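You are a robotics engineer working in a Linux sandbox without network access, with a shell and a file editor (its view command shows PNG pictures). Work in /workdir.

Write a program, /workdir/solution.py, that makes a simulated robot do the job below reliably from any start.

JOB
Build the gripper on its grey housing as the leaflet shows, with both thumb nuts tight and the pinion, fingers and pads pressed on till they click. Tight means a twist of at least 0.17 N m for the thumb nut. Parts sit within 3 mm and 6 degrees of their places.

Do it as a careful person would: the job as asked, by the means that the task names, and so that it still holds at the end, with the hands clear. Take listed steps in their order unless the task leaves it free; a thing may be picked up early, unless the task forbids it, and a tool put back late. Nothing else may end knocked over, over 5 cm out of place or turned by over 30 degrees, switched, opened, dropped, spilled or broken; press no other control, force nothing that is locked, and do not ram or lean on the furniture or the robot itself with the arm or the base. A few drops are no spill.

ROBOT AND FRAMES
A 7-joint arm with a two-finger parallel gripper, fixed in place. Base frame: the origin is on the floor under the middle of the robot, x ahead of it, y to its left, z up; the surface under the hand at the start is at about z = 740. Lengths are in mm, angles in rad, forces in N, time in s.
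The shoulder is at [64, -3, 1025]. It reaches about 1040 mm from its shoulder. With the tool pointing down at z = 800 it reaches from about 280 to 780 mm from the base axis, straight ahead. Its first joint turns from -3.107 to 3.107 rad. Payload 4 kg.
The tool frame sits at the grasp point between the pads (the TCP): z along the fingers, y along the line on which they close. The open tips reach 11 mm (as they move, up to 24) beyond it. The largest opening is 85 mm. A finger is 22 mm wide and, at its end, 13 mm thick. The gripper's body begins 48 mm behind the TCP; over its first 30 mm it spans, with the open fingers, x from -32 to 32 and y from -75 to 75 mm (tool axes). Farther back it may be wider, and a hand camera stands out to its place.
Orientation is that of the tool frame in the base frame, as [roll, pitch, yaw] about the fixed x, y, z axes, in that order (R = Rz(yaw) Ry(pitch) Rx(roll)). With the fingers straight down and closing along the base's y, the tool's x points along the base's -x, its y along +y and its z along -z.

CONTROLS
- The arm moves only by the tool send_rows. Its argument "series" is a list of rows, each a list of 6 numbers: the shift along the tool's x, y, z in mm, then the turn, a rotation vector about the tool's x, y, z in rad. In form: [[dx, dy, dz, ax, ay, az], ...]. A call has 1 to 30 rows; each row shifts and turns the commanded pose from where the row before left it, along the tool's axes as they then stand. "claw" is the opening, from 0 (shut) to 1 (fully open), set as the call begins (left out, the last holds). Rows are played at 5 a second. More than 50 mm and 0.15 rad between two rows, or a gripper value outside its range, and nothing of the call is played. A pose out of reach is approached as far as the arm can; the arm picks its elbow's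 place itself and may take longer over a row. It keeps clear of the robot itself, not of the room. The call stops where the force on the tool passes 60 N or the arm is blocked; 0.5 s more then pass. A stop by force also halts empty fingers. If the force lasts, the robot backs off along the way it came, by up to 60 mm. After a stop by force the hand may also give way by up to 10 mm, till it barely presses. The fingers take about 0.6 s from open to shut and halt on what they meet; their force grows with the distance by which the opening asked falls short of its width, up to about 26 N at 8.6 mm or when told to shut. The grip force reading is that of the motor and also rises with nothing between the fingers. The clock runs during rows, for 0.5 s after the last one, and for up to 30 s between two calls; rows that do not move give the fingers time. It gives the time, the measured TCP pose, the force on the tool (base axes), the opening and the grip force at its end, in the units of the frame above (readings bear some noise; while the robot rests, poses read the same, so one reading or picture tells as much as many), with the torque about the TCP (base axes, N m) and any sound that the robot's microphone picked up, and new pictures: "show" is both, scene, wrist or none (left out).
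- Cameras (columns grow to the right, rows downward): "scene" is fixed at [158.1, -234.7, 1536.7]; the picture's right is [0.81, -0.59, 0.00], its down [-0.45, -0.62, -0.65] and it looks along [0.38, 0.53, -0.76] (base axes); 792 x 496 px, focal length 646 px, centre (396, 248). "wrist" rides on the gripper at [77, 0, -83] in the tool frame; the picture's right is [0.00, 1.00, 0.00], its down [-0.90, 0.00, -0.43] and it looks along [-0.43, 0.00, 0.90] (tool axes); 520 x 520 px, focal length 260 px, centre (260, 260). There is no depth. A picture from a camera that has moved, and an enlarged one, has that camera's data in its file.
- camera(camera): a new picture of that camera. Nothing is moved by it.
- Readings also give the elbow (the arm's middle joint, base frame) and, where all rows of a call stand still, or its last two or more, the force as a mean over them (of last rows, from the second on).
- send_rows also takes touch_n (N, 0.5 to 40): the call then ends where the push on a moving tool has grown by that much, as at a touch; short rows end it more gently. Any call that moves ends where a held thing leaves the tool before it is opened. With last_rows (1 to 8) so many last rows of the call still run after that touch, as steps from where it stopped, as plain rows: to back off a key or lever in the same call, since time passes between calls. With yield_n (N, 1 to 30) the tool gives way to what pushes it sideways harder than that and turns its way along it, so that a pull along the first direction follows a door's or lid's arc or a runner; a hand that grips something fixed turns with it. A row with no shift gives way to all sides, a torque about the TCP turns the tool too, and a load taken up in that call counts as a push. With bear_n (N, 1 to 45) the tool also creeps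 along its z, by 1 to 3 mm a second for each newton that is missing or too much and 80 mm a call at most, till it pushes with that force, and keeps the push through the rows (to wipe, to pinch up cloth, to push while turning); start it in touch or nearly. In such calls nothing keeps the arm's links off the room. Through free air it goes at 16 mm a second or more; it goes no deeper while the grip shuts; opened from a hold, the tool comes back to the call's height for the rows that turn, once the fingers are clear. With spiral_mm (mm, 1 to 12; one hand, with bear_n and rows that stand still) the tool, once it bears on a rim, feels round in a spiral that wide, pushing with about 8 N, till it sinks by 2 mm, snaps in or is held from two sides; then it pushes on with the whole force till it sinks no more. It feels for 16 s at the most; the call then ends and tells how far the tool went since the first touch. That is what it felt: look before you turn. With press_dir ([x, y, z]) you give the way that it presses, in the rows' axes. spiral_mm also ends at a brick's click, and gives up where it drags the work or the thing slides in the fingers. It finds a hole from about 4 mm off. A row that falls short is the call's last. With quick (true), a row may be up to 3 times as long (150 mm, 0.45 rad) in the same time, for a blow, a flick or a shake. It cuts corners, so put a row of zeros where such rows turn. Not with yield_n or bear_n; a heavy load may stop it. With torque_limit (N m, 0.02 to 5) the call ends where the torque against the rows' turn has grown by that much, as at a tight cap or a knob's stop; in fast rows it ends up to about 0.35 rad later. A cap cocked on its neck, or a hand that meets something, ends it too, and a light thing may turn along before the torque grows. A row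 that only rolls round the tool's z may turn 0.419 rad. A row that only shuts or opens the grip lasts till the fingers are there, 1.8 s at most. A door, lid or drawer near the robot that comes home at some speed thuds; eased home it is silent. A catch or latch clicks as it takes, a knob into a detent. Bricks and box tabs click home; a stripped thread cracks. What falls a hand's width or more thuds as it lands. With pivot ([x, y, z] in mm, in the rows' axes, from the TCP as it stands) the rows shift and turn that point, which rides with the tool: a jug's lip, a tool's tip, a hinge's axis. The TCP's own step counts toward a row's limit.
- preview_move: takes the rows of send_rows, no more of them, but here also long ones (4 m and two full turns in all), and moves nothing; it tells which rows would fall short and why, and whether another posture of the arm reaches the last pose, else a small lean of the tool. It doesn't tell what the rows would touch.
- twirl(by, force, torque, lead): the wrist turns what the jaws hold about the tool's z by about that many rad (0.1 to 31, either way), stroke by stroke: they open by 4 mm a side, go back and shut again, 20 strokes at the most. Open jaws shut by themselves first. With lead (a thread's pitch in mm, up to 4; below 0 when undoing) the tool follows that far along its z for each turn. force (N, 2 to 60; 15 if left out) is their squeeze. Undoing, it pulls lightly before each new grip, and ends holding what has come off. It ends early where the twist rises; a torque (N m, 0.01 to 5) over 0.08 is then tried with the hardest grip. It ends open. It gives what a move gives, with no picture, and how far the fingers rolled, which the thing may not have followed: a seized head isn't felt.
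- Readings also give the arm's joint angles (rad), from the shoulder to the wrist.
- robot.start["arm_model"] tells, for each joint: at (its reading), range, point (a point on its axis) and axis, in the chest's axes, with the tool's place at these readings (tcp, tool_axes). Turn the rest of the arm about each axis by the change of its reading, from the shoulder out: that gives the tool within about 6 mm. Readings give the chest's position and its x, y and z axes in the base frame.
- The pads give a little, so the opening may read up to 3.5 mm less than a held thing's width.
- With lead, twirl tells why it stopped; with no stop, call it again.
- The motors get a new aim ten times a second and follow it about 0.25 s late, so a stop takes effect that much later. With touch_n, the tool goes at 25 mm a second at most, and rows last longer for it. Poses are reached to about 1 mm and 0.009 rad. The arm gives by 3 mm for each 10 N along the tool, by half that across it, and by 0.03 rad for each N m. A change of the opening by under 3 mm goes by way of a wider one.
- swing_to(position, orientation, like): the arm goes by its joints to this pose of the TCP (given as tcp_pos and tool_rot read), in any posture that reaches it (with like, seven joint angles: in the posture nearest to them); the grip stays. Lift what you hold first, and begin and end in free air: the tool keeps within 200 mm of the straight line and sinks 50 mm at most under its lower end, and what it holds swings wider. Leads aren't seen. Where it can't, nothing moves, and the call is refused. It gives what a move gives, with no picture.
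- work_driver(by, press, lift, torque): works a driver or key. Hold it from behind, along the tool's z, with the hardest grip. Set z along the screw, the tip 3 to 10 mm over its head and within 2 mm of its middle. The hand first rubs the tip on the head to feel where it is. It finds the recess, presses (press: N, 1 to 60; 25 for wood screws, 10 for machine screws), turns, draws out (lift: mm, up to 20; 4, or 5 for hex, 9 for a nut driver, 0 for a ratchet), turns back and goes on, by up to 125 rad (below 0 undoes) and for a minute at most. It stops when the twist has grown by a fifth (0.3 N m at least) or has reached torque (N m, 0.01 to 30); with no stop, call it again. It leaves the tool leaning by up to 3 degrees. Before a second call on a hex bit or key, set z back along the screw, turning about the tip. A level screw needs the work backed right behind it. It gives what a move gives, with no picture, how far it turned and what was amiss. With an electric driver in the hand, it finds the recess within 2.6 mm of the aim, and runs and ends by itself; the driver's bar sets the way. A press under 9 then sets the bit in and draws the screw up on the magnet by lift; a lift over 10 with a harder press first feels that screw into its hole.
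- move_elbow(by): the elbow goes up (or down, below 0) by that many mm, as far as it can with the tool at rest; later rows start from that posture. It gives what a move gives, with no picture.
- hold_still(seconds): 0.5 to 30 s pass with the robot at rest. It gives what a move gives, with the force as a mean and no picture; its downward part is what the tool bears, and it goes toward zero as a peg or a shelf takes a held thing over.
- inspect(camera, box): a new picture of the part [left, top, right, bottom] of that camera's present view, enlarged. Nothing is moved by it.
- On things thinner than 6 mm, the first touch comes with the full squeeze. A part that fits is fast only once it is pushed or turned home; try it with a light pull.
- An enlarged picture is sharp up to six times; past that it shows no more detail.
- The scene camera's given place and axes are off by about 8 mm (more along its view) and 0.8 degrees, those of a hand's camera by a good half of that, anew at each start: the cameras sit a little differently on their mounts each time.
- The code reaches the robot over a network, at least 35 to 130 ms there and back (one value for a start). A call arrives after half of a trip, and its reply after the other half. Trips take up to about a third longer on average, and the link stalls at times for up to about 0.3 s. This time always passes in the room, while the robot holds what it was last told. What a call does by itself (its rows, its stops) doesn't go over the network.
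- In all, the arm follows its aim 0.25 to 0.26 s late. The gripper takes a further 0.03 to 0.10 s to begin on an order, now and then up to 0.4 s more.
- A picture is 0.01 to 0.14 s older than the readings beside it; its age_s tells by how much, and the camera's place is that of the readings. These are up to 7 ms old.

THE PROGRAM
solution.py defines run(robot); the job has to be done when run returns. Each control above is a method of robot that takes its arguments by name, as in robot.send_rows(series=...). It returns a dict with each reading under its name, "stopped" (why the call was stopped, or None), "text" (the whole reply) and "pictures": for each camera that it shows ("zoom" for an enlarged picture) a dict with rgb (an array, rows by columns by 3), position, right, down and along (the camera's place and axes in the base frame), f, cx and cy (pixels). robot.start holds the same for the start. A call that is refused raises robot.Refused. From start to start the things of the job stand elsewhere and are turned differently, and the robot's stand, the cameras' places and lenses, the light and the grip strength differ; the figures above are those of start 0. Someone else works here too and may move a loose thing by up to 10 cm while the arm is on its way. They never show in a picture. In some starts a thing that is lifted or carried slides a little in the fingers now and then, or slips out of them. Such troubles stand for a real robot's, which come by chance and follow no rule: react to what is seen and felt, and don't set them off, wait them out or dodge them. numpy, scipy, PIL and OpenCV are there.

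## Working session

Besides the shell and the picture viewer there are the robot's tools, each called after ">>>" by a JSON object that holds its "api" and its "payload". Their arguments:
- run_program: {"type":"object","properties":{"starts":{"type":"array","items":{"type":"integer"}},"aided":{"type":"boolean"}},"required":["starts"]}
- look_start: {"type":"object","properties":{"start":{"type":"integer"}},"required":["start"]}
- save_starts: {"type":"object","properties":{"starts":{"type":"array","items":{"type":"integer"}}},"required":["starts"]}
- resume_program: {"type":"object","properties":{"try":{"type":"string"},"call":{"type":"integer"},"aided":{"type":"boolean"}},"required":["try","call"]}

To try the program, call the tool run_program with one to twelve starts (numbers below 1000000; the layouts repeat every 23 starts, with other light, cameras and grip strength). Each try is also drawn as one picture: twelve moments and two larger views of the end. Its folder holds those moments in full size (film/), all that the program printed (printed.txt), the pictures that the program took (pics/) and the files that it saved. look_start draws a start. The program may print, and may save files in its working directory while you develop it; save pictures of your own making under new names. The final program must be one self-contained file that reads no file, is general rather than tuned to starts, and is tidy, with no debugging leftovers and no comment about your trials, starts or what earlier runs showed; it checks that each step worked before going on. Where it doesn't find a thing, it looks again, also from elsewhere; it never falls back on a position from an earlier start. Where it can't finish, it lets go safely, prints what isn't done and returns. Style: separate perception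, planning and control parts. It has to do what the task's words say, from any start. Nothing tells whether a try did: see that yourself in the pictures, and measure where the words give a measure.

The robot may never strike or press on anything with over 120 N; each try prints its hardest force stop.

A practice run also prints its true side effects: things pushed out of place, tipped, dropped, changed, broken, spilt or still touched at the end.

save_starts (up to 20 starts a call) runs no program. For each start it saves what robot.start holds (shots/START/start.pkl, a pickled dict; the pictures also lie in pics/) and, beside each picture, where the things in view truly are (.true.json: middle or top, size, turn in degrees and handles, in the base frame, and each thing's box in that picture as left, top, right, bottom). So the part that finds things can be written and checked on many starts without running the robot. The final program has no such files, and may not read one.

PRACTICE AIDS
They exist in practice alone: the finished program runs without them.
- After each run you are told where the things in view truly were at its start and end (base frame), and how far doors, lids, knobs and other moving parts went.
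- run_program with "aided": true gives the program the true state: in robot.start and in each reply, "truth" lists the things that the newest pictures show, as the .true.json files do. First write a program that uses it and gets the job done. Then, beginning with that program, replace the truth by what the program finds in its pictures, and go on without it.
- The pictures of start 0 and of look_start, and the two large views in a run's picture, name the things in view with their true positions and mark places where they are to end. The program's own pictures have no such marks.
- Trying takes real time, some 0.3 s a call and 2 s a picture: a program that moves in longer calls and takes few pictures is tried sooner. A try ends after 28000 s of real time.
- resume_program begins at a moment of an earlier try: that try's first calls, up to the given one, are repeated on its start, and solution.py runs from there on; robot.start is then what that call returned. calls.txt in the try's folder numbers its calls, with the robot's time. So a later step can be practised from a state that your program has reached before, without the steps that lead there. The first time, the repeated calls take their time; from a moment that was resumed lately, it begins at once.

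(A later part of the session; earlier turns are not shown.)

```bash
cd /workdir && cat src/10_geometry.py src/15_kit.py src/20_view.py
```

```text
"""Builds the rack-and-pinion gripper on its housing, in the order of the leaflet.

Geometry and the kit's models come first, then perception, planning and control.
"""

import contextlib
import functools
import itertools
import re
from collections import namedtuple

import cv2
import numpy as np
from scipy.ndimage import distance_transform_edt
from scipy.optimize import least_squares
from scipy.spatial import ConvexHull
from scipy.spatial.transform import Rotation

# ----------------------------------------------------------------------------
# Geometry: poses are 4x4 matrices, lengths in mm, angles in rad
# ----------------------------------------------------------------------------

X, Y, Z = np.eye(3)
LEVEL = X + Y
DOWN = np.diag([-1.0, 1.0, -1.0])


def pose(p=(0, 0, 0), R=None):
    T = np.eye(4)
    T[:3, 3] = p
    if R is not None:
        T[:3, :3] = R
    return T


def turn(vector):
    return Rotation.from_rotvec(vector).as_matrix()


def turn_vector(R):
    return Rotation.from_matrix(R[:3, :3]).as_rotvec()


def flat_pose(x, y, z, yaw=0.0):
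    return pose((x, y, z), turn(Z * yaw))


def twist(v):
    """The pose of a shift v[:3] and a rotation vector v[3:]."""
    return pose(v[:3], turn(v[3:6]))


def inverse(T):
    return pose(-T[:3, :3].T @ T[:3, 3], T[:3, :3].T)


def apply(T, points):
    return np.asarray(points, float) @ T[:3, :3].T + T[:3, 3]


def shifted(T, d):
    return pose(T[:3, 3] + d, T[:3, :3])


def turned(T, vector, point):
    """The pose T after a rotation about a point."""
    R = turn(vector)
    return pose(point - R @ point, R) @ T


def yaw_of(T):
    return np.arctan2(T[1, 0], T[0, 0])


def tilt_of(T):
    return np.arccos(np.clip(T[2, 2], -1, 1))


def wrap(angle, period=2 * np.pi):
    return (angle + period / 2) % period - period / 2


def unit(v):
    return v / np.maximum(np.linalg.norm(v, axis=-1, keepdims=True), 1e-12)


def angle_between(a, b):
    return np.arccos(np.clip(unit(a) @ unit(b), -1, 1))


def distance(A, B):
    return np.linalg.norm((A - B)[:3, 3])


def is_near(A, B, shift, angle):
    return distance(A, B) < shift and np.trace(A[:3, :3].T @ B[:3, :3]) > 1 + 2 * np.cos(angle)


class Solid:
    """A convex prism: an anticlockwise outline drawn out from z0 to z1, with eased edges."""

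    def __init__(self, outline, z0, z1, bevel=0.0, frame=None):
        self.outline, self.z = np.array(outline, float), (z0, z1)
        self.bevel = bevel
        self.frame = np.eye(4) if frame is None else frame
        side = unit(np.roll(self.outline, -1, 0) - self.outline)
        self.sides = np.c_[side[:, 1], -side[:, 0], np.zeros(len(side))]
        normals = np.vstack([self.sides, Z, -Z])
        offsets = np.r_[(self.sides[:, :2] * self.outline).sum(1), z1, -z0]
        self.normals = normals @ self.frame[:3, :3].T
        self.offsets = offsets + self.normals @ self.frame[:3, 3]
        self.corners = apply(self.frame, [(*c, z) for z in self.z for c in self.outline])
        self.volume = cv2.contourArea(self.outline.astype(np.float32)) * (z1 - z0)

    def surface(self, spacing):
        """Points all over the surface."""
        def spread(a, b):
            return np.linspace(a, b, int(np.linalg.norm(b - a) / spacing) + 2)

        ends = zip(self.outline, np.roll(self.outline, -1, 0))
        rim = np.vstack([spread(a, b)[:-1] for a, b in ends])
        grid = np.array(list(itertools.product(*map(spread, rim.min(0), rim.max(0)))))
        cap = grid[((grid[:, None] - self.outline) * self.sides[:, :2]).sum(2).max(1) < -0.1]
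        return apply(self.frame, [(*p, z) for z in spread(*self.z) for p in rim]
                     + [(*p, z) for z in self.z for p in cap])

    def edges(self, eye, step):
        """Points on the edges, with the edge's direction and the normals of its two faces."""
        out = []
        for i, a in enumerate(self.outline):
            b, n = self.outline[(i + 1) % len(self.outline)], self.sides[i]
            out += [line((*a, self.z[1]), (*b, self.z[1]), step, n, Z),
                    line((*a, self.z[0]), (*b, self.z[0]), step, n, -Z),
                    line((*a, self.z[0]), (*a, self.z[1]), step, n, self.sides[i - 1])]
        return np.vstack(out)

    def hit(self, eye, rays):
        """Where the rays enter the solid (inf if they miss it), and the normal there."""
        slope = rays @ self.normals.T
        room = self.offsets - self.normals @ eye
        t = room / np.where(np.abs(slope) < 1e-9, 1e-9, slope)
        entry = np.where(slope <= -1e-9, t, -np.inf)
        near, far = entry.max(1), np.where(slope > -1e-9, t, np.inf).min(1)
        return np.where((near < far) & (near > 0), near, np.inf), self.normals[entry.argmax(1)]


class Cylinder(Solid):
    def __init__(self, x, y, radius, z0, z1, bevel=0.0, frame=None):
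        a = np.linspace(0, 2 * np.pi, 24, endpoint=False)
        outline = np.c_[x + radius * np.cos(a), y + radius * np.sin(a)]
        super().__init__(outline, z0, z1, bevel, frame)
        self.centre, self.radius = np.array([x, y, 0.0]), radius

    def edges(self, eye, step):
        out = [ring(*self.centre[:2], self.z[1], self.radius, step, Z),
               ring(*self.centre[:2], self.z[0], self.radius, step, -Z)]
        d = (apply(inverse(self.frame), eye) - self.centre)[:2]
        if np.hypot(*d) > 1.5 * self.radius:
            for sign in (1, -1):
                a = np.arctan2(d[1], d[0]) + sign * np.arccos(self.radius / np.hypot(*d))
                n = np.array([np.cos(a), np.sin(a), 0])
                foot = self.centre + self.radius * n
                out.append(line(foot + Z * self.z[0], foot + Z * self.z[1], step, n, n))
        return np.vstack(out)


def box(x0, x1, y0, y1, z0, z1, bevel=0.0):
    (x0, x1), (y0, y1) = sorted((x0, x1)), sorted((y0, y1))
    return Solid([(x0, y0), (x1, y0), (x1, y1), (x0, y1)], z0, z1, bevel)


def line(a, b, step, n1=Z, n2=Z):
    a, b = np.array(a, float), np.array(b, float)
    count = max(1, int(np.linalg.norm(b - a) / step))
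    points = a + (np.arange(count)[:, None] + 0.5) / count * (b - a)
    return np.hstack([points, np.tile(np.r_[unit(b - a), n1, n2], (count, 1))])


def ring(x, y, z, radius, step, face=Z):
    a = np.linspace(0, 2 * np.pi, max(12, int(6.3 * radius / step)), endpoint=False)
    n = np.c_[np.cos(a), np.sin(a), 0 * a]
    return np.hstack([n * radius + (x, y, z), np.cross(Z, n), n, np.tile(face, (len(a), 1))])


def cast(solids, eye, rays):
    """Distance to the first solid along each ray, its normal there and its index."""
    depth, normal = np.full(len(rays), np.inf), np.zeros((len(rays), 3))
    which = np.full(len(rays), -1)
    for i, solid in enumerate(solids):
        t, n = solid.hit(eye, rays)
        nearer = t < depth - 1e-3
        depth[nearer], normal[nearer], which[nearer] = t[nearer], n[nearer], i
    return depth, normal, which


class Shape:
    """A part's model: solids, and marks (rims of holes, borders of labels) on their faces."""

    def __init__(self, solids, marks=(), step=1.5, hidden=()):
        self.solids, self.step = list(solids), step
        self.marks, self.hidden = list(marks), list(hidden)
        self.bulk = self.solids + self.hidden
        self.corners = np.vstack([s.corners for s in self.bulk])
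        self.low, self.high = self.corners.min(0), self.corners.max(0)
        self.middle = (self.low + self.high) / 2
        self.radius = np.linalg.norm(self.corners - self.middle, axis=1).max()
        self.mass_centre = np.average([s.corners.mean(0) for s in self.bulk], axis=0,
                                      weights=[s.volume for s in self.bulk])

    def gap(self, T, points, limit):
        """The least distance, up to `limit`, from the points to the shape at pose T."""
        local = apply(inverse(T), points)
        local = local[(np.abs(local - self.middle) < self.high - self.middle + limit).all(1)]
        if not len(local):
            return limit
        return min(limit, *((local @ s.normals.T - s.offsets).max(1).min() for s in self.bulk))

    def set_down(self, R):
        """The pose, turned by R, in which the shape touches z = 0, its middle over the origin."""
        return pose(-(R @ self.middle) * LEVEL - Z * (self.corners @ R[2]).min(), R)

    def stable_sides(self):
        """The directions that can point down while the shape lies still."""
        planes = np.unique(ConvexHull(self.corners).equations.round(6), axis=0)
        heights = -(planes[:, :3] @ self.mass_centre + planes[:, 3])
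        feet = self.mass_centre + heights[:, None] * planes[:, :3]
        return planes[(feet @ planes[:, :3].T + planes[:, 3]).max(1) < 1e-3, :3]

    def edges(self, eye):
        """All edge points, sharp and as the eye sees the eased edge, with their directions."""
        parts = []
        for s in self.solids:
            e = s.edges(eye, self.step).reshape(-1, 4, 3) @ s.frame[:3, :3].T
            e[:, 0] += s.frame[:3, 3]
            eased = (e[:, 3] @ s.frame[:3, 2] > -0.5) | (s.z[0] <= 0)
            parts.append(np.c_[e.reshape(-1, 12), s.bevel * eased, np.zeros(len(e))])
        parts += [np.c_[m, np.zeros(len(m)), np.ones(len(m))] for m in self.marks]
        e = np.vstack(parts)
        sharp, along, n1, n2, bevel = e[:, :3], e[:, 3:6], e[:, 6:9], e[:, 9:12], e[:, 12:13]
        ray = unit(sharp - eye)
        across = unit(np.cross(along, ray))
        across *= np.where(((n1 + n2) * across).sum(1) < 0, -1, 1)[:, None]
        facing = np.sort([-(n1 * ray).sum(1), -(n2 * ray).sum(1)], axis=0)
        crease = facing[0] > 0.25
        grazed = (facing[0] < -0.5) & (np.abs(facing[1]) < 0.15) & (e[:, 13] == 0)
        inner = sharp - bevel * (n1 + n2) / (1 + (n1 * n2).sum(1, keepdims=True))
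        eased = inner + bevel * np.where(crease[:, None], unit(n1 + n2), across)
        return sharp[~grazed], eased[~grazed], along[~grazed], across[~grazed], e[~grazed, 13] > 0

    def visible(self, eye, sharp, across, is_mark):
        """Which edge points show as a step in the picture, and which of them as the outline."""
        dist = np.linalg.norm(sharp - eye, axis=1)
        d1, n1, w1 = cast(self.bulk, eye, unit(sharp + 0.25 * across - eye))
        d2, n2, w2 = cast(self.bulk, eye, unit(sharp - 0.25 * across - eye))
        d1, d2 = np.minimum(d1, 1e6), np.minimum(d2, 1e6)
        here = np.abs(np.minimum(d1, d2) - dist) < 1.5
        differs = ((n1 * n2).sum(1) < 0.8) | (np.abs(d1 - d2) > 2.0)
        return here & (differs | is_mark), np.maximum(d1, d2) >= 1e6


# ----------------------------------------------------------------------------
# The kit. The housing's frame lies on the bench under the servo's shaft, with x towards the
# blue mark and both marks on the -y face. Each part's frame lies in its underside.
# ----------------------------------------------------------------------------

BENCH_Z = 740.0
CHANNEL_Z, DECK_Z, STUD_X, POST_X = 63.8, 74.3, 80.0, 38.0
TOOTH_ANGLE, PITCH_RADIUS, THREAD_PITCH = np.pi / 7, 14.0, 1.0


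def frame_marks(centre, u, v, step):
    corners = [np.array(centre) + a * u + b * v for a, b in ((1, 1), (1, -1), (-1, -1), (-1, 1))]
    return [line(corners[i - 1], corners[i], step) for i in range(4)]


def housing_shape():
    solids = [box(-94.1, 94.1, -35, 35, 16.4, 25.2, 0.8),
              box(10.6, 31.2, -10.5, 10.5, 25.2, 39.7), box(-33, -30.9, -10.5, 10.5, 25.2, 39.7)]
    marks = []
    for k in (1, -1):
        solids += [box(k * 66.1, k * 94.1, -35, 35, 25.2, DECK_Z, 0.8),
                   box(k * 31.2, k * 66.1, -35, 35, 25.2, CHANNEL_Z, 0.8),
                   box(-31.2, 31.2, k * 10.5, k * 15.1, 25.2, 39.7),
                   Cylinder(k * STUD_X, 0, 2.95, DECK_Z, 89.1, 0.9)]
        for j in (1, -1):
            solids += [box(k * 31.2, k * 66.1, j * 29.05, j * 35, CHANNEL_Z, 72.2, 0.5),
                       box(k * 31.2, k * 66.1, j * 12.2, j * 15.9, CHANNEL_Z, 66.1, 0.3)]
        marks += frame_marks((k * 50.15, -35.1, 45.6), 8.1 * X, 8.1 * Z, 2.0)
    return Shape(solids, marks, 2.0, hidden=[Cylinder(0, 0, 56, 0, 5.2)])


HOUSING = housing_shape()


def servo_shape():
    return Shape([box(-19.88, 19.88, -9.88, 9.88, 0, 35.9, 0.8),
                  Cylinder(10, 0, 6.95, 35.9, 40.9, 0.3),
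                  Cylinder(10, 0, 2.95, 40.9, 48.9, 1.3)], step=1.0)


def pinion_shape():
    tooth = [(11.3, -1.35), (14, -1.35), (16, -0.45), (16, 0.45), (14, 1.35), (11.3, 1.35)]
    solids = [Cylinder(0, 0, 8.05, 7.1, 18.1, 0.4), Cylinder(0, 0, 11.6, 0, 7.1)]
    solids += [Solid(tooth, 0, 7.1, 0, flat_pose(0, 0, 0, i * TOOTH_ANGLE)) for i in range(14)]
    return Shape(solids, [ring(0, 0, z, 3.3, 1.0) for z in (0, 18.1)], 1.0)


def rack_shape():
    solids = [box(-6, 6, -7.5, 7.5, 0, 34, 0.8), box(-12.1, 88, -28.4, -16.4, 0, 9.8, 0.4),
              box(-6, 6, -16.4, -7.5, 3, 9.8, 0.3)]
    for x in 19.1 + 2 * np.pi * np.arange(11):
        tooth = [(x - 2.15, -16.4), (x + 2.15, -16.4), (x + 0.5, -11.8), (x - 0.5, -11.8)]
        solids.append(Solid(tooth, 2, 9.8))
    return Shape(solids, step=1.2)


def cover_shape():
    solids = [box(-94, 94, k * 9.55, k * 29, 0, 7.9, 0.15) for k in (1, -1)]
    solids += [box(k * 56.2, k * 94, -9.55, 9.55, 0, 7.9, 0.15) for k in (1, -1)]
    return Shape(solids, [ring(k * STUD_X, 0, 7.9, 3.8, 1.5) for k in (1, -1)], 2.0)


def nut_shape():
    return Shape([Cylinder(0, 0, 12.35, 2.4, 14, 0.5), Cylinder(0, 0, 8, 0, 2.4)],
                 [ring(0, 0, z, 3.25, 1.0) for z in (0, 14)], 1.0)


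def finger_shape(half_width):
    sideways = pose(R=np.array([Y, Z, X]).T)
    return Shape([box(-11, 11, -12.5, 12.5, 0, 18.6, 0.8),
                  box(-3, 3, -half_width, half_width, 18.6, 86, 0.8),
                  Cylinder(0, 45.8, 17, -2.95, 2.95, 0.2, sideways)], step=1.2)


def pad_shape(half_width):
    socket = frame_marks((0, 0, 0), 3.4 * X, (half_width + 0.4) * Y, 1.0)
    return Shape([box(-8.15, 8.15, -half_width - 4.55, half_width + 4.55, 0, 23.9, 0.8)],
                 socket, 1.0)


# Where jaws can hold a part: the point between them, the line on which they close, the width
# there, how far the fingertips go beyond the point, and a cost that ranks the grips.
Grip = namedtuple("Grip", "centre axis width depth cost")


def round_grips(z, width, depth, cost, count):
    return [Grip(z * Z, turn(Z * np.pi * i / count) @ X, width, depth, cost) for i in range(count)]


class Part:
    """A part, its place in the assembly, and what is known of it at present.

    seat: its pose in the housing's frame. entry: how far above the seat it meets its mate.
    turns: how many turns about z look alike. base: the part whose true place decides the seat,
    by where it has the point `mate`, along the axes `follows`.
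    T: its pose as last known. sure: whether the last look found it there.
    placed: whether it was put on its mate. done: whether it was fastened and checked too.
    doubts: poses that a closer look did not bear out. mishaps: grasps that failed on it.
    """
< truncated lines 360-400 >
...0, 26)), 14)
    pinion = Part("pinion", "white", pinion_shape(),
                  round_grips(12.6, 16.1, 4, 0, 24) + round_grips(13.4, 16.1, 0.5, 1.5, 24)
                  + round_grips(4.5, 32, 5, 3, 14), pose((0, 0, 66.9)), 8, 14, servo, "click")
    racks, nuts, fingers, pads = [], [], [], []
    for k, colour, half_width, pad_name, pad_colour in ((1, "blue", 11, "sensor", "yellow"),
                                                        (-1, "red", 9, "rubber", "black")):
        post = flat_pose(k * POST_X, 0, CHANNEL_Z, np.pi * (k > 0))
        racks.append(Part(f"{colour} rack", colour, rack_shape(),
                          box_grips(22, (12, 15), 8, (0, 0.6)) + box_grips(27, (12, 15), 3, (2, 3)),
                          post, 9, 1, pinion, mate=k * PITCH_RADIUS * Y + DECK_Z * Z, follows=X))
        nuts.append(Part(f"thumb nut at the {colour} end", "brass", nut_shape(),
                         round_grips(7, 24.6, 4.5, 0, 24), pose((k * STUD_X, 0, 82.2)), 7, 24,
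                         fastening="screw", reversible=True))
        fingers.append(Part(f"{colour} finger", colour, finger_shape(half_width),
                            box_grips(72, (6, 2 * half_width), 9, (0, 1.5))
                            + box_grips(80, (6, 2 * half_width), 3, (2.5, 3))
                            + box_grips(10, (22, 25), 5, (2, 2)),
                            post @ pose(20.2 * Z), 14, 2, racks[-1], "click"))
        pads.append(Part(f"{pad_name} pad", pad_colour, pad_shape(half_width),
                         box_grips(12, (16.3, 2 * half_width + 9), 7, (0, 0.6))
                         + box_grips(17, (16.3, 2 * half_width + 9), 2, (2, 2.5)),
                         post @ pose(88.2 * Z), 18, 2, fingers[-1], "click"))
    across = [Grip(np.array([x, y, 4]), Y, width, 2.5, cost + abs(x) / 12)
              for x in (0, -15, 15, -30, 30, -42, 42)
              for y, width, cost in ((0, 58, 0), (-19.3, 19.5, 3), (19.3, 19.5, 3))]
    cover = Part("cover", "white", cover_shape(), across, pose(DECK_Z * Z), 24, 2, reversible=True)
    return [servo, pinion, *racks, cover, *nuts, *fingers, *pads]


# ----------------------------------------------------------------------------
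# The hand, in the tool frame
# ----------------------------------------------------------------------------

FULL_OPENING = 85.0
EYE = np.array([77.0, 0.0, -83.0])


def tip_reach(opening):
    """How far the fingertips stand beyond the TCP: they swing on links 57.5 mm long."""
    return np.sqrt(57.5 ** 2 - (opening / 2 - 5.6) ** 2) - 33.0


@functools.lru_cache(None)
def hand_model(opening):
    """The shape of the hand at a whole number of mm of opening, and points all over it."""
    h, tip = opening / 2, tip_reach(opening)
    fingers, links = [], []
    for k in (1, -1):
        along_x = pose(R=np.array([k * Y, Z, k * X]).T)
        pad = [(h, tip), (h, tip - 38), (h + 14, tip - 38), (h + 13, tip)]
        knuckle = [(h + 0.5, tip - 36), (h + 0.5, tip - 50), (h + 31, tip - 58),
                   (h + 31, tip - 46), (h + 14, tip - 35)]
        inner = [(h + 1, tip - 42), (5, -78), (19, -86), (h + 14, tip - 50)]
        outer = [(63, -35), (55, -96), (68, -96), (75, -35)]
        palm = [(0, -48), (0, -105), (38, -105), (47, -80), (20, -48)]
        fingers.append(Solid(pad, -11, 11, frame=along_x))
        links += [Solid(outline, -half, half, frame=along_x)
                  for outline, half in ((knuckle, 14), (inner, 20), (outer, 14), (palm, 22))]
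    body = [box(-32, 32, -30, 30, -105, -68), Cylinder(0, 0, 41, -250, -100),
            box(64, 100, -14, 14, -120, -82), box(-56, -30, -17, 17, -122, -84),
            box(30, 80, -48, 48, -170, -140)]
    points = [s.surface(spacing) for solids, spacing in ((fingers, 5), (links, 10), (body, 22))
              for s in solids]
    return Shape(fingers + links + body), np.vstack(points)


# ----------------------------------------------------------------------------
# Perception: pictures, and the fit of a model's edges to them
# ----------------------------------------------------------------------------

def stated_camera(picture):
    axes = np.array([picture["right"], picture["down"], picture["along"]], float).T
    return pose(picture["position"], Rotation.from_matrix(axes).as_matrix())


def in_sight(eye, points, screens):
    """Which of the points none of the (shape, pose) pairs hides from the eye."""
    rays, ranges = unit(points - eye), np.linalg.norm(points - eye, axis=1)
    seen = np.ones(len(points), bool)
    for shape, T in screens:
        passing = np.linalg.norm(np.cross(apply(T, shape.middle) - eye, rays), axis=1)
        if (passing < shape.radius).any():
            seen &= cast(shape.bulk, apply(inverse(T), eye), rays @ T[:3, :3])[0] > ranges - 1
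    return seen


class View:
    """A picture, its camera's pose, and the (shape, pose) pairs that may hide things in it."""

    def __init__(self, picture, camera, screens=()):
        self.rgb = np.asarray(picture["rgb"])
        self.camera, self.screens = camera, list(screens)
        self.f = float(picture["f"])
        self.centre = np.array([picture["cx"], picture["cy"]], float) - 0.5
        self.size = np.array(self.rgb.shape[1::-1])
        self.tone = cv2.GaussianBlur(np.sqrt(self.rgb.astype(np.float32) + 8) * 16, (0, 0), 0.9)

    @property
    def eye(self):
        return self.camera[:3, 3]

    def project(self, points, camera=None):
        q = apply(inverse(self.camera if camera is None else camera), points)
        return q[..., :2] / np.maximum(q[..., 2:], 1.0) * self.f + self.centre

    def rays(self, pixels):
        q = (np.asarray(pixels, float) - self.centre) / self.f
        return unit(np.concatenate([q, np.ones_like(q[..., :1])], -1) @ self.camera[:3, :3].T)

    def on_level(self, pixels, z):
        rays = self.rays(pixels)
        return self.eye + rays * ((z - self.eye[2]) / np.minimum(rays[..., 2:], -1e-3))

    def inside(self, pixels, margin=0):
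        return ((pixels >= margin) & (pixels <= self.size - 1 - margin)).all(-1)

    def sample(self, image, pixels):
        p = pixels.astype(np.float32)
        return cv2.remap(image, p[..., 0], p[..., 1], cv2.INTER_LINEAR,
                         borderMode=cv2.BORDER_REPLICATE)


class EdgeScan:
    """The picture's contrast across each visible edge of a model at a supposed pose."""

    def __init__(self, view, shape, T, reach, screens=()):
        self.view = view
        eye = apply(inverse(T), view.eye)
        sharp, eased, along, across, is_mark = shape.edges(eye)
        keep, outline = shape.visible(eye, sharp, across, is_mark)
        world, self.facing = apply(T, eased), keep.sum()
        keep &= in_sight(view.eye, world, view.screens + list(screens))
        pixels = view.project(world)
        tangent = view.project(apply(T, eased + 0.1 * along)) - pixels
        self.scale = view.f / np.linalg.norm(apply(T, shape.middle) - view.eye)
        keep &= view.inside(pixels, 3) & (np.linalg.norm(tangent, axis=1) > 0.03 * self.scale)
        self.index, self.points, self.pixels = np.flatnonzero(keep), eased[keep], pixels[keep]
        self.outline = outline[keep]
        tangent = unit(tangent[keep])
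        self.normal = np.c_[tangent[:, 1], -tangent[:, 0]]
        self.half = int(np.ceil(reach * self.scale)) + 2
        self.strength = np.zeros((len(self.points), 2 * self.half + 1), np.float32)
        if len(self.points):
            self._measure(tangent)

    def _measure(self, tangent):
        steps = np.arange(-self.half - 1, self.half + 2)[None, :, None]
        grid = self.pixels[:, None] + steps * self.normal[:, None]
        spread = np.clip(0.4 * self.scale, 1.0, 3.0)
        rows = [self.view.sample(self.view.tone, grid + k * spread * tangent[:, None])
                for k in (-1, 0, 1)]
        profile = sum(rows) / 3
        across = np.linalg.norm(profile[:, 2:] - profile[:, :-2], axis=2) / 2
        lengthwise = np.linalg.norm(rows[2] - rows[0], axis=2)[:, 1:-1] / (2 * spread)
        self.strength = np.maximum(across - lengthwise, 0)

    def offsets(self, T, camera=None):
        """How far each edge point moves across its edge (pixels) with the model at T."""
        moved = self.view.project(apply(T, self.points), camera) - self.pixels
        return (moved * self.normal).sum(1)

    def score(self, moves, slope, blur):
        """The mean edge evidence after each of the moves, which shift the edges by `slope`."""
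        every = 1 + len(self.points) // 500
        evidence = (self.strength / (self.strength + 4))[::every]
        evidence = cv2.GaussianBlur(evidence, (0, 1), max(0.5, blur * self.scale))
        offsets = moves.astype(np.float32) @ slope[::every].T.astype(np.float32)
        columns = np.clip(offsets + (self.half + 0.5), 0, 2 * self.half).astype(np.int32)
        return evidence[np.arange(len(evidence)), columns].mean(-1)

    def match(self, expected, width):
        """For each point, the offset of the best edge near the expected one, and its weight."""
        s = self.strength
        left, mid, right = s[:, :-2], s[:, 1:-1], s[:, 2:]
        place = np.arange(1, s.shape[1] - 1) - self.half \
            + 0.5 * (left - right) / np.minimum(left - 2 * mid + right, -1e-6)
        sigma = max(1.0, width * self.scale)
        worth = mid * ((mid >= left) & (mid > right) & (mid > 1.2))
        worth = worth * np.exp(-0.5 * np.minimum(((place - expected[:, None]) / sigma) ** 2, 99))
        rows, best = np.arange(len(s)), worth.argmax(1)
        found = worth[rows, best] > 0.2
        weight = np.where(found, mid[rows, best] / (mid[rows, best] + 4), 0)
        return np.where(found, place[rows, best], expected), weight


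class Fit:
    """A fitted pose and how well the pictures bear it out.

    shown: the share of the edges facing the cameras that nothing hides. share, outline_share:
    the shares of those edges, and of the outline among them, that were found in their places.
    quality: both in one figure.
    """

    def __init__(self, T, scans):
        self.T = T
        hits, outline = [], []
        for scan in scans:
            offset, weight = scan.match(scan.offsets(T), 0.3)
            close = np.abs(offset - scan.offsets(T)) < max(0.35 * scan.scale, 0.9)
            hits.append(close & (weight > 0.3))
            outline.append(scan.outline)
        hits, outline = np.concatenate(hits), np.concatenate(outline)
        self.shown = len(hits) / max(1, sum(scan.facing for scan in scans))
        self.merit = hits.sum() - 0.7 * (~hits).sum()
        self.share = hits.mean() if len(hits) else 0.0
        self.outline_share = hits[outline].mean() if outline.any() else 0.0
        self.quality = min((self.share + self.outline_share) / 2, self.share + 0.1)


def robust_step(jacobian, misfit, weight, width, deviation, sigma):
    """One Gauss-Newton step on edge misfits (mm), drawn towards a prior."""
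    weight = weight / (1 + (misfit / (0.5 * width)) ** 2)
    prior = (0.6 / np.maximum(sigma, 1e-6)) ** 2
    normal = jacobian.T @ (jacobian * weight[:, None]) + np.diag(prior)
    return np.linalg.solve(normal, jacobian.T @ (weight * misfit) - prior * deviation)


def fit_pose(views, shape, T, search, sigma, axes=None, screens=(), pivot=None):
    """Fit a model's edges near pose T.

    The six freedoms are shifts along and turns about `axes`, at the point `pivot`. Each is
    first searched over +-search on a grid, then refined under a prior of spread sigma.
    """
    frame = pose(apply(T, shape.middle) if pivot is None else pivot, axes)
    arm = np.linalg.norm(apply(T, shape.corners) - frame[:3, 3], axis=1).max()
    lever = np.array([1, 1, 1, arm, arm, arm])

    def at(v):
        return frame @ twist(v) @ inverse(frame) @ T

    def scan_at(v, reach):
        scans = [EdgeScan(view, shape, at(v), reach, screens) for view in views]
        scans = [s for s in scans if len(s.points)]
        slopes = [np.array([s.offsets(at(v + d)) for d in np.diag(0.01 / lever)]).T * lever / 0.01
                  for s in scans]
        return scans, slopes

    v, span = np.zeros(6), np.array(search, float) * lever
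    while span.max() > 0:
        step = max(0.6, span.max() / 8)
        scans, slopes = scan_at(v, np.linalg.norm(span) + step)
        if not scans:
            break
        ticks = [np.arange(-np.rint(s / step), np.rint(s / step) + 1) * step for s in span]
        grid = np.array(list(itertools.product(*ticks))) / lever
        score = sum(len(s.points) * s.score(grid, j, 0.5 * step) for s, j in zip(scans, slopes))
        v = v + grid[(score - 0.02 * np.abs(grid * lever).sum(1)).argmax()]
        span = np.minimum(span, 1.5 * step) * (step > 0.6)
    for width in (0.8, 0.5, 0.35, 0.3):
        scans, slopes = scan_at(v, 3 * width)
        if not scans:
            return None
        origin = v
        for _ in range(2):
            misfit, weight = [], []
            for s, j in zip(scans, slopes):
                offset, w = s.match(j @ (v - origin), width)
                misfit.append((offset - j @ (v - origin)) / s.scale)
                weight.append(w)
            jacobian = np.vstack([j / s.scale for s, j in zip(scans, slopes)])
            v = v + robust_step(jacobian, np.concatenate(misfit), np.concatenate(weight), width,
                                v, np.array(sigma, float))
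    return Fit(at(v), scans)


def calibrate(shots, mount, shape, T):
    """The hand camera's mount and a level, fixed thing's pose, from (view, tool pose) pairs."""
    seen = []
    for view, tool in shots:
        view.camera = tool @ mount
        rough = fit_pose([view], shape, T, (12, 12, 12, 0, 0, 0), (20, 20, 20, 0.02, 0.02, 0.05))
        seen.append(inverse(view.camera) @ rough.T)

    def unpack(v):
        return mount @ twist(v[:6]), shifted(T, v[6:9]) @ flat_pose(0, 0, 0, v[9])

    def disagreement(v):
        m, t = unpack(v)
        gaps = [apply(tool @ m @ s, shape.corners[::9]) - apply(t, shape.corners[::9])
                for (_, tool), s in zip(shots, seen)]
        return np.r_[np.ravel(gaps), 0.2 * v[:3]]

    v = least_squares(disagreement, np.zeros(10), loss="soft_l1", f_scale=0.5).x
    nudge = np.array([1, 1, 1, 0.01, 0.01, 0.01, 1, 1, 1, 0.01]) * 0.01
    for width in (1.0, 0.6, 0.4, 0.3, 0.3):
        rows, scans = [], []
        m, t = unpack(v)
        for view, tool in shots:
            view.camera = tool @ m
            scan = EdgeScan(view, shape, t, 3 * width)
            offset, weight = scan.match(np.zeros(len(scan.points)), width)
            slope = [scan.offsets(t2, tool @ m2) for m2, t2 in map(unpack, v + np.diag(nudge))]
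            rows.append(np.c_[np.array(slope).T / nudge / scan.scale, offset / scan.scale, weight])
            scans.append(scan)
        rows = np.vstack(rows)
        v = v + robust_step(rows[:, :10], rows[:, 10], rows[:, 11], width, v, 2000 * nudge)
    return m, Fit(t, scans), [Fit(t, [scan]).share for scan in scans]
```

```bash
cd /workdir && sed -n 88,145p src/15_kit.py; cat src/30_find.py src/35_scene.py
```

```text
def round_grips(z, width, depth, cost, count):
    return [Grip(z * Z, turn(Z * np.pi * i / count) @ X, width, depth, cost) for i in range(count)]


class Part:
    """A part, its place in the assembly, and what is known of it at present.

    seat: its pose in the housing's frame. entry: how far above the seat it meets its mate.
    turns: how many turns about z look alike. base: the part whose true place decides the seat,
    by where it has the point `mate`, along the axes `follows`.
    T: its pose as last known. sure: whether the last look found it there.
    placed: whether it was put on its mate. done: whether it was fastened and checked too.
    doubts: poses that a closer look did not bear out. mishaps: grasps that failed on it.
    """

    def __init__(self, name, colour, shape, grips, seat, entry, turns=1, base=None,
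                 fastening=None, reversible=False, mate=None, follows=LEVEL):
        self.name, self.colour, self.shape, self.grips = name, colour, shape, grips
        self.seat, self.entry, self.turns, self.base = seat, entry, turns, base
        self.fastening, self.period = fastening, 2 * np.pi / turns
        self.mate, self.follows = seat[:3, 3] + entry * Z if mate is None else mate, follows
        self.points = np.vstack([s.surface(6.0) for s in shape.solids])
        self.rests = self._resting_poses(reversible)
        self.T, self.sure, self.placed, self.done = None, False, False, False
        self.doubts, self.mishaps = [], []

    def _resting_poses(self, reversible):
        """The distinct ways in which it can lie on the bench, the upright one first."""
        downs = [-Z]
        for down in sorted(self.shape.stable_sides(), key=lambda d: d[2]):
            alike = [turn(Z * self.period * i) @ down for i in range(self.turns)]
            alike += [-d for d in alike] * reversible
            if (np.array(alike) @ np.array(downs).T).max() < 0.98:
                downs.append(down)
        turns = [Rotation.align_vectors([-Z], [down])[0].as_matrix() for down in downs]
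        return [self.shape.set_down(R) for R in turns]

    @property
    def place(self):
        return apply(self.T, self.shape.middle)

    def alike(self, T):
        """The poses that look the same as T."""
        return [T @ flat_pose(0, 0, 0, self.period * i) for i in range(self.turns)]


def box_grips(z, widths, depth, costs):
    return [Grip(z * Z, axis, width, depth, cost) for axis, width, cost in zip((X, Y), widths, costs)]


def kit():
    """The parts in the order of the leaflet."""
    servo = Part("servo", "black", servo_shape(),
                 box_grips(22, (39.8, 19.8), 4, (1, 0)) + box_grips(28, (39.8, 19.8), 1, (3, 2)),
                 pose((-10, 0, 26)), 14)
    pinion = Part("pinion", "white", pinion_shape(),
                  round_grips(12.6, 16.1, 4, 0, 24) + round_grips(13.4, 16.1, 0.5, 1.5, 24)
                  + round_grips(4.5, 32, 5, 3, 14), pose((0, 0, 66.9)), 8, 14, servo, "click")


# ----------------------------------------------------------------------------
# Perception: finding things in wide pictures by their colour and silhouette
# ----------------------------------------------------------------------------

def ramp(value, low, high):
    return np.clip((value - low) / (high - low), 0, 1)


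def paint(view, shape, T, mask, origin=(0, 0)):
    """Fill a shape's silhouette into a mask whose first pixel is `origin` of the view."""
    for solid in shape.bulk:
        corners = apply(T, solid.corners)
        if (apply(inverse(view.camera), corners)[:, 2] > 1).all():
            pixels = np.clip(view.project(corners) - origin, -3000, 3000)
            hull = cv2.convexHull(np.rint(pixels * 8).astype(np.int32))
            cv2.fillConvexPoly(mask, hull, 255, cv2.LINE_AA, 3)
    return mask


class ColourMaps:
    """How well each pixel of a wide view matches each colour, judged against the bench's own."""

    def __init__(self, view, screens=()):
        self.view = view
        log = np.log(cv2.GaussianBlur(view.rgb.astype(np.float32), (0, 0), 0.7) + 6)
        tint = np.dstack([log[..., 0] - log[..., 1], log[..., 2] - log[..., 1], log.mean(2)])
        hidden = np.zeros(view.rgb.shape[:2], np.uint8)
        for shape, T in view.screens + list(screens):
            paint(view, shape, T, hidden)
        self.open = (cv2.dilate(hidden, np.ones((5, 5), np.uint8)) == 0).astype(np.float32)
        green = (tint[..., 0] + tint[..., 1] < -0.2) & (tint[..., :2].max(2) < 0.1) \
            & (tint[..., 1] > -0.6) & (view.rgb[..., 1] > 60)
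        bench = np.median(tint[green] if green.any() else tint.reshape(-1, 3), axis=0)
        red, blue, light = np.moveaxis(tint - bench.astype(np.float32), 2, 0)
        dull = ramp(red, 0.55, 0.42) * ramp(blue, -0.16, -0.06) * ramp(blue - red, 0.3, 0.15)
        plain = dull * ramp(red + 0.5 * blue, 0.09, 0.17)
        dark = np.maximum(plain * ramp(light, -0.25, -0.45), dull * ramp(light, -0.55, -0.8))
        self.maps = {
            "bench": ramp(np.hypot(red + 0.5 * np.maximum(blue, 0), 0.7 * blue), 0.17, 0.09)
            * ramp(light, -1.0, -0.7),
            "red": ramp(red, 0.38, 0.58) * ramp(blue + 0.3 * red, -0.15, 0.0),
            "blue": ramp(blue - red, 0.2, 0.38) * ramp(blue, 0.12, 0.22),
            "yellow": ramp(blue, -0.15, -0.32) * ramp(red, 0.05, 0.15),
            "black": cv2.morphologyEx(dark, cv2.MORPH_CLOSE, np.ones((7, 7), np.uint8)),
            "grey": plain * ramp(light, 0.1, -0.15),
            "white": plain * ramp(light, -0.8, -0.55)}
        glare = ramp(view.rgb[..., :2].min(2).astype(np.float32), 215, 240) * ramp(red, 0.05, 0.15)
        self.maps["brass"] = np.maximum(self.maps["yellow"], glare)

    def shows(self, points):
        """Which of the points lie in the picture and are not covered by a known thing."""
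        pixels = self.view.project(points)
        return self.view.inside(pixels, 2) & (self.view.sample(self.open, pixels[None])[0] > 0.5)

    def seeds(self, colour, size, height, wanted, count):
        """The bench places under the most distinct patches of a colour and about that size."""
        view = self.view
        blur = 0.3 * size * view.f / (view.eye[2] - BENCH_Z) * abs(view.camera[2, 2])
        patch = self.maps[colour] * self.open
        peak = cv2.GaussianBlur(patch, (0, 0), blur) - cv2.GaussianBlur(patch, (0, 0), 2.5 * blur)
        window = np.ones((2 * int(blur) + 3,) * 2, np.uint8)
        rows, columns = np.nonzero((peak == cv2.dilate(peak, window)) & (peak > 0.05))
        order = np.argsort(-peak[rows, columns])
        places = view.on_level(np.c_[columns, rows][order], BENCH_Z + height)
        return [p for p in places if wanted(p)][:count]

    def match(self, shape, colour, T, reach):
        """The best score of the shape's silhouette within `reach` mm of T, and the pose there."""
        view, middle = self.view, apply(T, shape.middle)
        depth = apply(inverse(view.camera), middle)[2]
        if depth < 1.5 * shape.radius:
            return 0.0, T
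        scale = view.f / depth
        rim, slack = int(np.clip(4 * scale, 2, 6)), int(reach * scale) + 1
        pixels = view.project(apply(T, shape.corners))
        origin = np.floor(pixels.min(0)).astype(int) - rim - 2
        size = np.ceil(pixels.max(0)).astype(int) + rim + 3 - origin
        body = paint(view, shape, T, np.zeros(size[::-1], np.uint8), origin)
        body = ramp(body.astype(np.float32), 100, 255)
        halo = cv2.dilate(body, np.ones((2 * rim + 1,) * 2, np.uint8)) \
            - cv2.dilate(body, np.ones((3, 3), np.uint8))
        shift = np.c_[np.eye(2), slack - origin]
        seen, own, bench = (cv2.warpAffine(m, shift, tuple(map(int, size + 2 * slack)))
                            for m in (self.open, self.maps[colour], self.maps["bench"]))

        def mean(values, over):
            total, area = (cv2.matchTemplate(m, over, cv2.TM_CCORR) for m in (values * seen, seen))
            return total / np.maximum(area, 0.6 * over.sum())

        score = mean(own, body) - mean(0.9 * own + 0.4 * (1 - bench), halo)
        row, column = np.unravel_index(score.argmax(), score.shape)
        place = view.on_level(view.project(middle) + (column - slack, row - slack), middle[2])
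        return float(score[row, column]), shifted(T, place - middle)

    def spot(self, shape, colour, rest, period, wanted, count=8):
        """Likely (score, pose) pairs of a thing that lies on the bench in a resting pose."""
        yaws = np.linspace(0, period, int(period * min(shape.radius, 50) / 6) + 1, endpoint=False)
        size, height = np.median(shape.high - shape.low), apply(rest, shape.middle)[2]
        found = []
        for seed in self.seeds(colour, size, height, wanted, count):
            tries = [self.match(shape, colour, flat_pose(*seed[:2], BENCH_Z, yaw) @ rest,
                                shape.radius) for yaw in yaws]
            best = max(tries, key=lambda t: t[0])[1]
            step, middle = Z * period / len(yaws), apply(best, shape.middle)
            tries = [self.match(shape, colour, turned(best, k * step, middle), 5)
                     for k in (0, -0.5, -0.25, 0.25, 0.5)]
            found.append(max(tries, key=lambda t: t[0]))
        return sorted(found, key=lambda t: -t[0])


class Terrain:
    """Where bare bench was seen. Any large patch of something else counts as a steep hill."""

    CELL, HALF, SLOPES, TOP = 5.0, 180, (8.0, 2.4), 290.0

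    def __init__(self, H):
        ticks = np.arange(-self.HALF, self.HALF + 1) * self.CELL
        self.local = np.stack(np.meshgrid(ticks, ticks, [0.0], indexing="ij"), -1)[:, :, 0]
        self.frame = H
        self.bare = np.zeros(self.local.shape[:2], np.uint8)
        self.heights = np.full(self.bare.shape, self.TOP)

    def add(self, maps):
        pixels = maps.view.project(apply(self.frame, self.local))
        self.bare |= maps.view.inside(pixels) \
            & (maps.view.sample(maps.maps["bench"] * maps.open, pixels) > 0.5)
        round_housing = (np.abs(self.local[..., :2]) < (140, 110)).all(-1)
        ground = cv2.morphologyEx(self.bare | round_housing, cv2.MORPH_CLOSE,
                                  np.ones((21, 21), np.uint8))
        rise = distance_transform_edt(ground == 0, sampling=self.CELL * np.array(self.SLOPES))
        self.heights = np.minimum(rise, self.TOP)

    def _cells(self, points):
        index = np.rint(apply(inverse(self.frame), points)[..., :2] / self.CELL).astype(int)
        return tuple(np.clip(index + self.HALF, 0, 2 * self.HALF).T)

    def height(self, points):
        return self.heights[self._cells(points)]

    def is_bare(self, points):
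        return self.bare[self._cells(points)] > 0


# ----------------------------------------------------------------------------
# Perception: what is where
# ----------------------------------------------------------------------------

FIXED = 1e-4
ON_BENCH = (5, 5, FIXED, FIXED, FIXED, 0.2)


def spot_housing(view):
    """The likeliest pose of the housing in a wide view, or None."""
    found = ColourMaps(view).spot(HOUSING, "grey", np.eye(4), np.pi,
                                  lambda p: 250 < np.hypot(*p[:2]) < 950, 6)
    for score, T in found[:3]:
        fit = fit_pose([view], HOUSING, T, (6, 6, 0, 0, 0, 0.08), ON_BENCH)
        if fit and score > 0.45 and score + fit.share > 0.9:
            return fit.T
    return None


def turned_round(shape, T):
    return turned(T, Z * np.pi, apply(T, shape.middle))


def best_fit(fits):
    return max(filter(None, fits), key=lambda fit: fit.merit, default=None)


def is_good(fit):
    """Whether a fit proves a pose: the less there was to see, the better it has to be."""
    return fit is not None and fit.quality > 0.58 + 0.75 * max(0.0, 0.65 - fit.shown)


class Scene:
    """The housing, the parts and the ground. `camera(points)` gives the hand camera's view."""

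    def __init__(self, camera):
        self.camera, self.parts = camera, kit()
        self.H = self.terrain = None

    @property
    def bench(self):
        return self.H[2, 3]

    def look_for_housing(self):
        view = self.camera()
        self.H = spot_housing(view)
        if self.H is not None:
            self.terrain = Terrain(self.H)
            self.terrain.add(ColourMaps(view))
        return self.H is not None

    def settle_housing(self, shots, mount):
        """Measure the housing from (view, tool pose) pairs; gives the camera's mount, or None."""
        mount, fit, shares = calibrate(shots, mount, HOUSING, self.H)
        if len(shares) < 4 or np.median(shares) < 0.45:
            return None
        views = [view for view, _ in shots]
        fits = [Fit(T, [EdgeScan(view, HOUSING, T, 1) for view in views])
                for T in (fit.T, turned_round(HOUSING, fit.T))]
        self.H = best_fit(fits).T
        return mount

    def known(self, *but):
        return [part for part in self.parts if part.T is not None and part not in but]

    @contextlib.contextmanager
    def supposing(self, fitted=(), absent=()):
        """The scene as it would be with some parts on their seats and some taken away."""
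        kept = [(part.T, part.placed) for part in self.parts]
        for part in fitted:
            part.T, part.placed = self.H @ part.seat, True
        for part in absent:
            part.T = None
        try:
            yield
        finally:
            for part, state in zip(self.parts, kept):
                part.T, part.placed = state

    def on_bench(self, part):
        return apply(part.T, part.shape.corners)[:, 2].min() < self.bench + 1

    def screens(self, parts):
        return [(HOUSING, self.H)] + [(part.shape, part.T) for part in parts if part.sure]

    def close_view(self, part, T, margin):
        """An enlarged view of the part's place, with the other things marked as screens."""
        spokes = part.shape.corners - part.shape.middle
        view = self.camera(apply(T, part.shape.corners + margin * unit(spokes)))
        view.screens += self.screens(self.known(part))
        return view

    def look_round(self, sought=None):
        """Take a wide view, notice which loose parts have moved, and find the missing ones."""
        view = self.camera()
        loose = [part for part in self.parts if not part.placed]
        maps = ColourMaps(view, self.screens(self.known(*loose)))
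        self.terrain.add(maps)
        for part in loose:
            part.sure = part.sure and not self._has_moved(part, maps)
        for part in sorted(loose, key=lambda part: -part.shape.radius):
            if not part.sure:
                self._seek(part, view, part is sought)

    def _has_moved(self, part, maps):
        points = apply(part.T, part.points)
        shown = maps.shows(points) & in_sight(maps.view.eye, points, self.screens(self.known(part)))
        if shown.mean() < 0.75 or not self.on_bench(part):
            return False
        here, near = (maps.match(part.shape, part.colour, part.T, reach)[0] for reach in (2, 15))
        return here < max(0.3, near - 0.15)

    def _seek(self, part, view, anyhow):
        """Spot a part that stands upright, or that lies anyhow, and confirm it close up."""
        maps = ColourMaps(view, self.screens(self.known(part)))

        def wanted(place):
            near = part.T is None or anyhow or np.hypot(*(place - part.place)[:2]) < 160
            return near and self.terrain.height(place[None])[0] < 60

        rests = part.rests if anyhow else part.rests[:1]
        found = [(score, shifted(T, Z * (self.bench - BENCH_Z))) for i, rest in enumerate(rests)
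                 for score, T in maps.spot(part.shape, part.colour, rest,
                                           2 * np.pi if i else part.period, wanted, 5)]
        found = [T for score, T in sorted(found, key=lambda t: -t[0]) if score > 0.4]
        for _ in range(2):
            if not found:
                return
            places = np.array([apply(T, part.shape.middle) for T in found])
            together = np.linalg.norm(places - places[0], axis=1) < max(20, part.shape.radius / 2)
            fit = self._tell_pose(part, list(itertools.compress(found, together))[:8])
            doubted = fit and fit.quality < 0.78 and any(
                is_near(T, doubt, 8, 0.3) for T in part.alike(fit.T) for doubt in part.doubts)
            if is_good(fit) and not doubted:
                part.T, part.sure = fit.T, True
                return
            found = list(itertools.compress(found, ~together))

    def _tell_pose(self, part, guesses):
        """The best fit among the guesses and their reverses, which a silhouette can't tell."""
        view = self.close_view(part, guesses[0], 14)
        guesses = guesses + [turned_round(part.shape, T) for T in guesses
                             if part.turns == 1 or tilt_of(T) > 0.1]
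        return best_fit(self._fit_on_bench(part, view, T, 7) for T in guesses)

    def _fit_on_bench(self, part, view, T, reach):
        spin = min(reach / part.shape.radius, part.period / 2 if tilt_of(T) < 0.1 else np.inf)
        return fit_pose([view], part.shape, T, (reach, reach, 0, 0, 0, spin), ON_BENCH)

    def confirm(self, part):
        """Measure a loose part again from close by; None if too little of it shows to tell."""
        fit = self._fit_on_bench(part, self.close_view(part, part.T, 10), part.T, 4)
        if fit is None or fit.shown < 0.25:
            return None
        part.sure = fit.quality > 0.58
        if part.sure:
            part.T = fit.T
        else:
            part.doubts.append(part.T)
        return part.sure

    def in_hand(self, part, G, tool):
        """The part's pose in the tool frame, where it may have slid from G; None if not seen."""
        T, axes = tool @ G, tool[:3, :3]
        view = self.close_view(part, T, 12)
        steady = fit_pose([view], part.shape, T, (0, 0, 1.2, 0, 0, 0),
                          (0.3, 0.3, 1, 0.004, 0.004, 0.004), axes)
        slid = fit_pose([view], part.shape, T, (6, 0, 8, 0, 8 / part.shape.radius, 0),
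                        (2, 0.3, 4, 0.004, 0.1, 0.004), axes, pivot=apply(tool, 16 * Z))
        if steady and slid and slid.share > steady.share + 0.12:
            steady = slid
        return inverse(tool) @ steady.T if steady and steady.share > 0.4 else None

    def on_seat(self, part, views):
        """Measure a part on the assembly from several close views."""
        spin = min(part.period / 2, 2 / part.shape.radius) if part.turns < 3 else part.period / 2
        fit = fit_pose(views, part.shape, part.T, (5, 2, 2, 0, 0, spin),
                       (3, 3, 2, 0.006, 0.006, 0.1), self.H[:3, :3])
        part.sure = fit is not None and fit.share > 0.42
        if part.sure:
            part.T = fit.T
        return part.sure

    def error(self, part):
        """The motion, in the housing's frame, that leads from a part's seat to where it is."""
        motions = [inverse(self.H) @ T @ inverse(part.seat) for T in part.alike(part.T)]
        return max(motions, key=np.trace)

    def run_off(self, part):
        """The motion by which the gears have taken a part too far from its place, or None."""
        error = self.error(part)
        if part.name == "pinion":
            motion, excess = flat_pose(0, 0, 0, yaw_of(error)), abs(yaw_of(error)) / 0.05
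        else:
            slide = (apply(error, part.seat[:3, 3]) - part.seat[:3, 3]) * X
            motion, excess = pose(slide), np.linalg.norm(slide) / 1.9
        return self.H @ motion @ inverse(self.H) if part.base and excess > 1 else None

    def is_on_mate(self, part):
        """Whether a part stands over its seat, no higher than where it meets its mate."""
        shift = apply(self.error(part), part.seat[:3, 3]) - part.seat[:3, 3]
        return tilt_of(part.T) < 0.1 and np.hypot(*shift[:2]) < 3 and -3 < shift[2] < part.entry + 1

    def is_seated(self, part):
        error, middle = self.error(part), apply(part.seat, part.shape.middle)
        shift = apply(error, middle) - middle
        angle = tilt_of(error) if part.turns > 2 else np.linalg.norm(turn_vector(error))
        return np.hypot(*shift[:2]) < 2.4 and shift[2] < 2.8 and angle < 0.08
```

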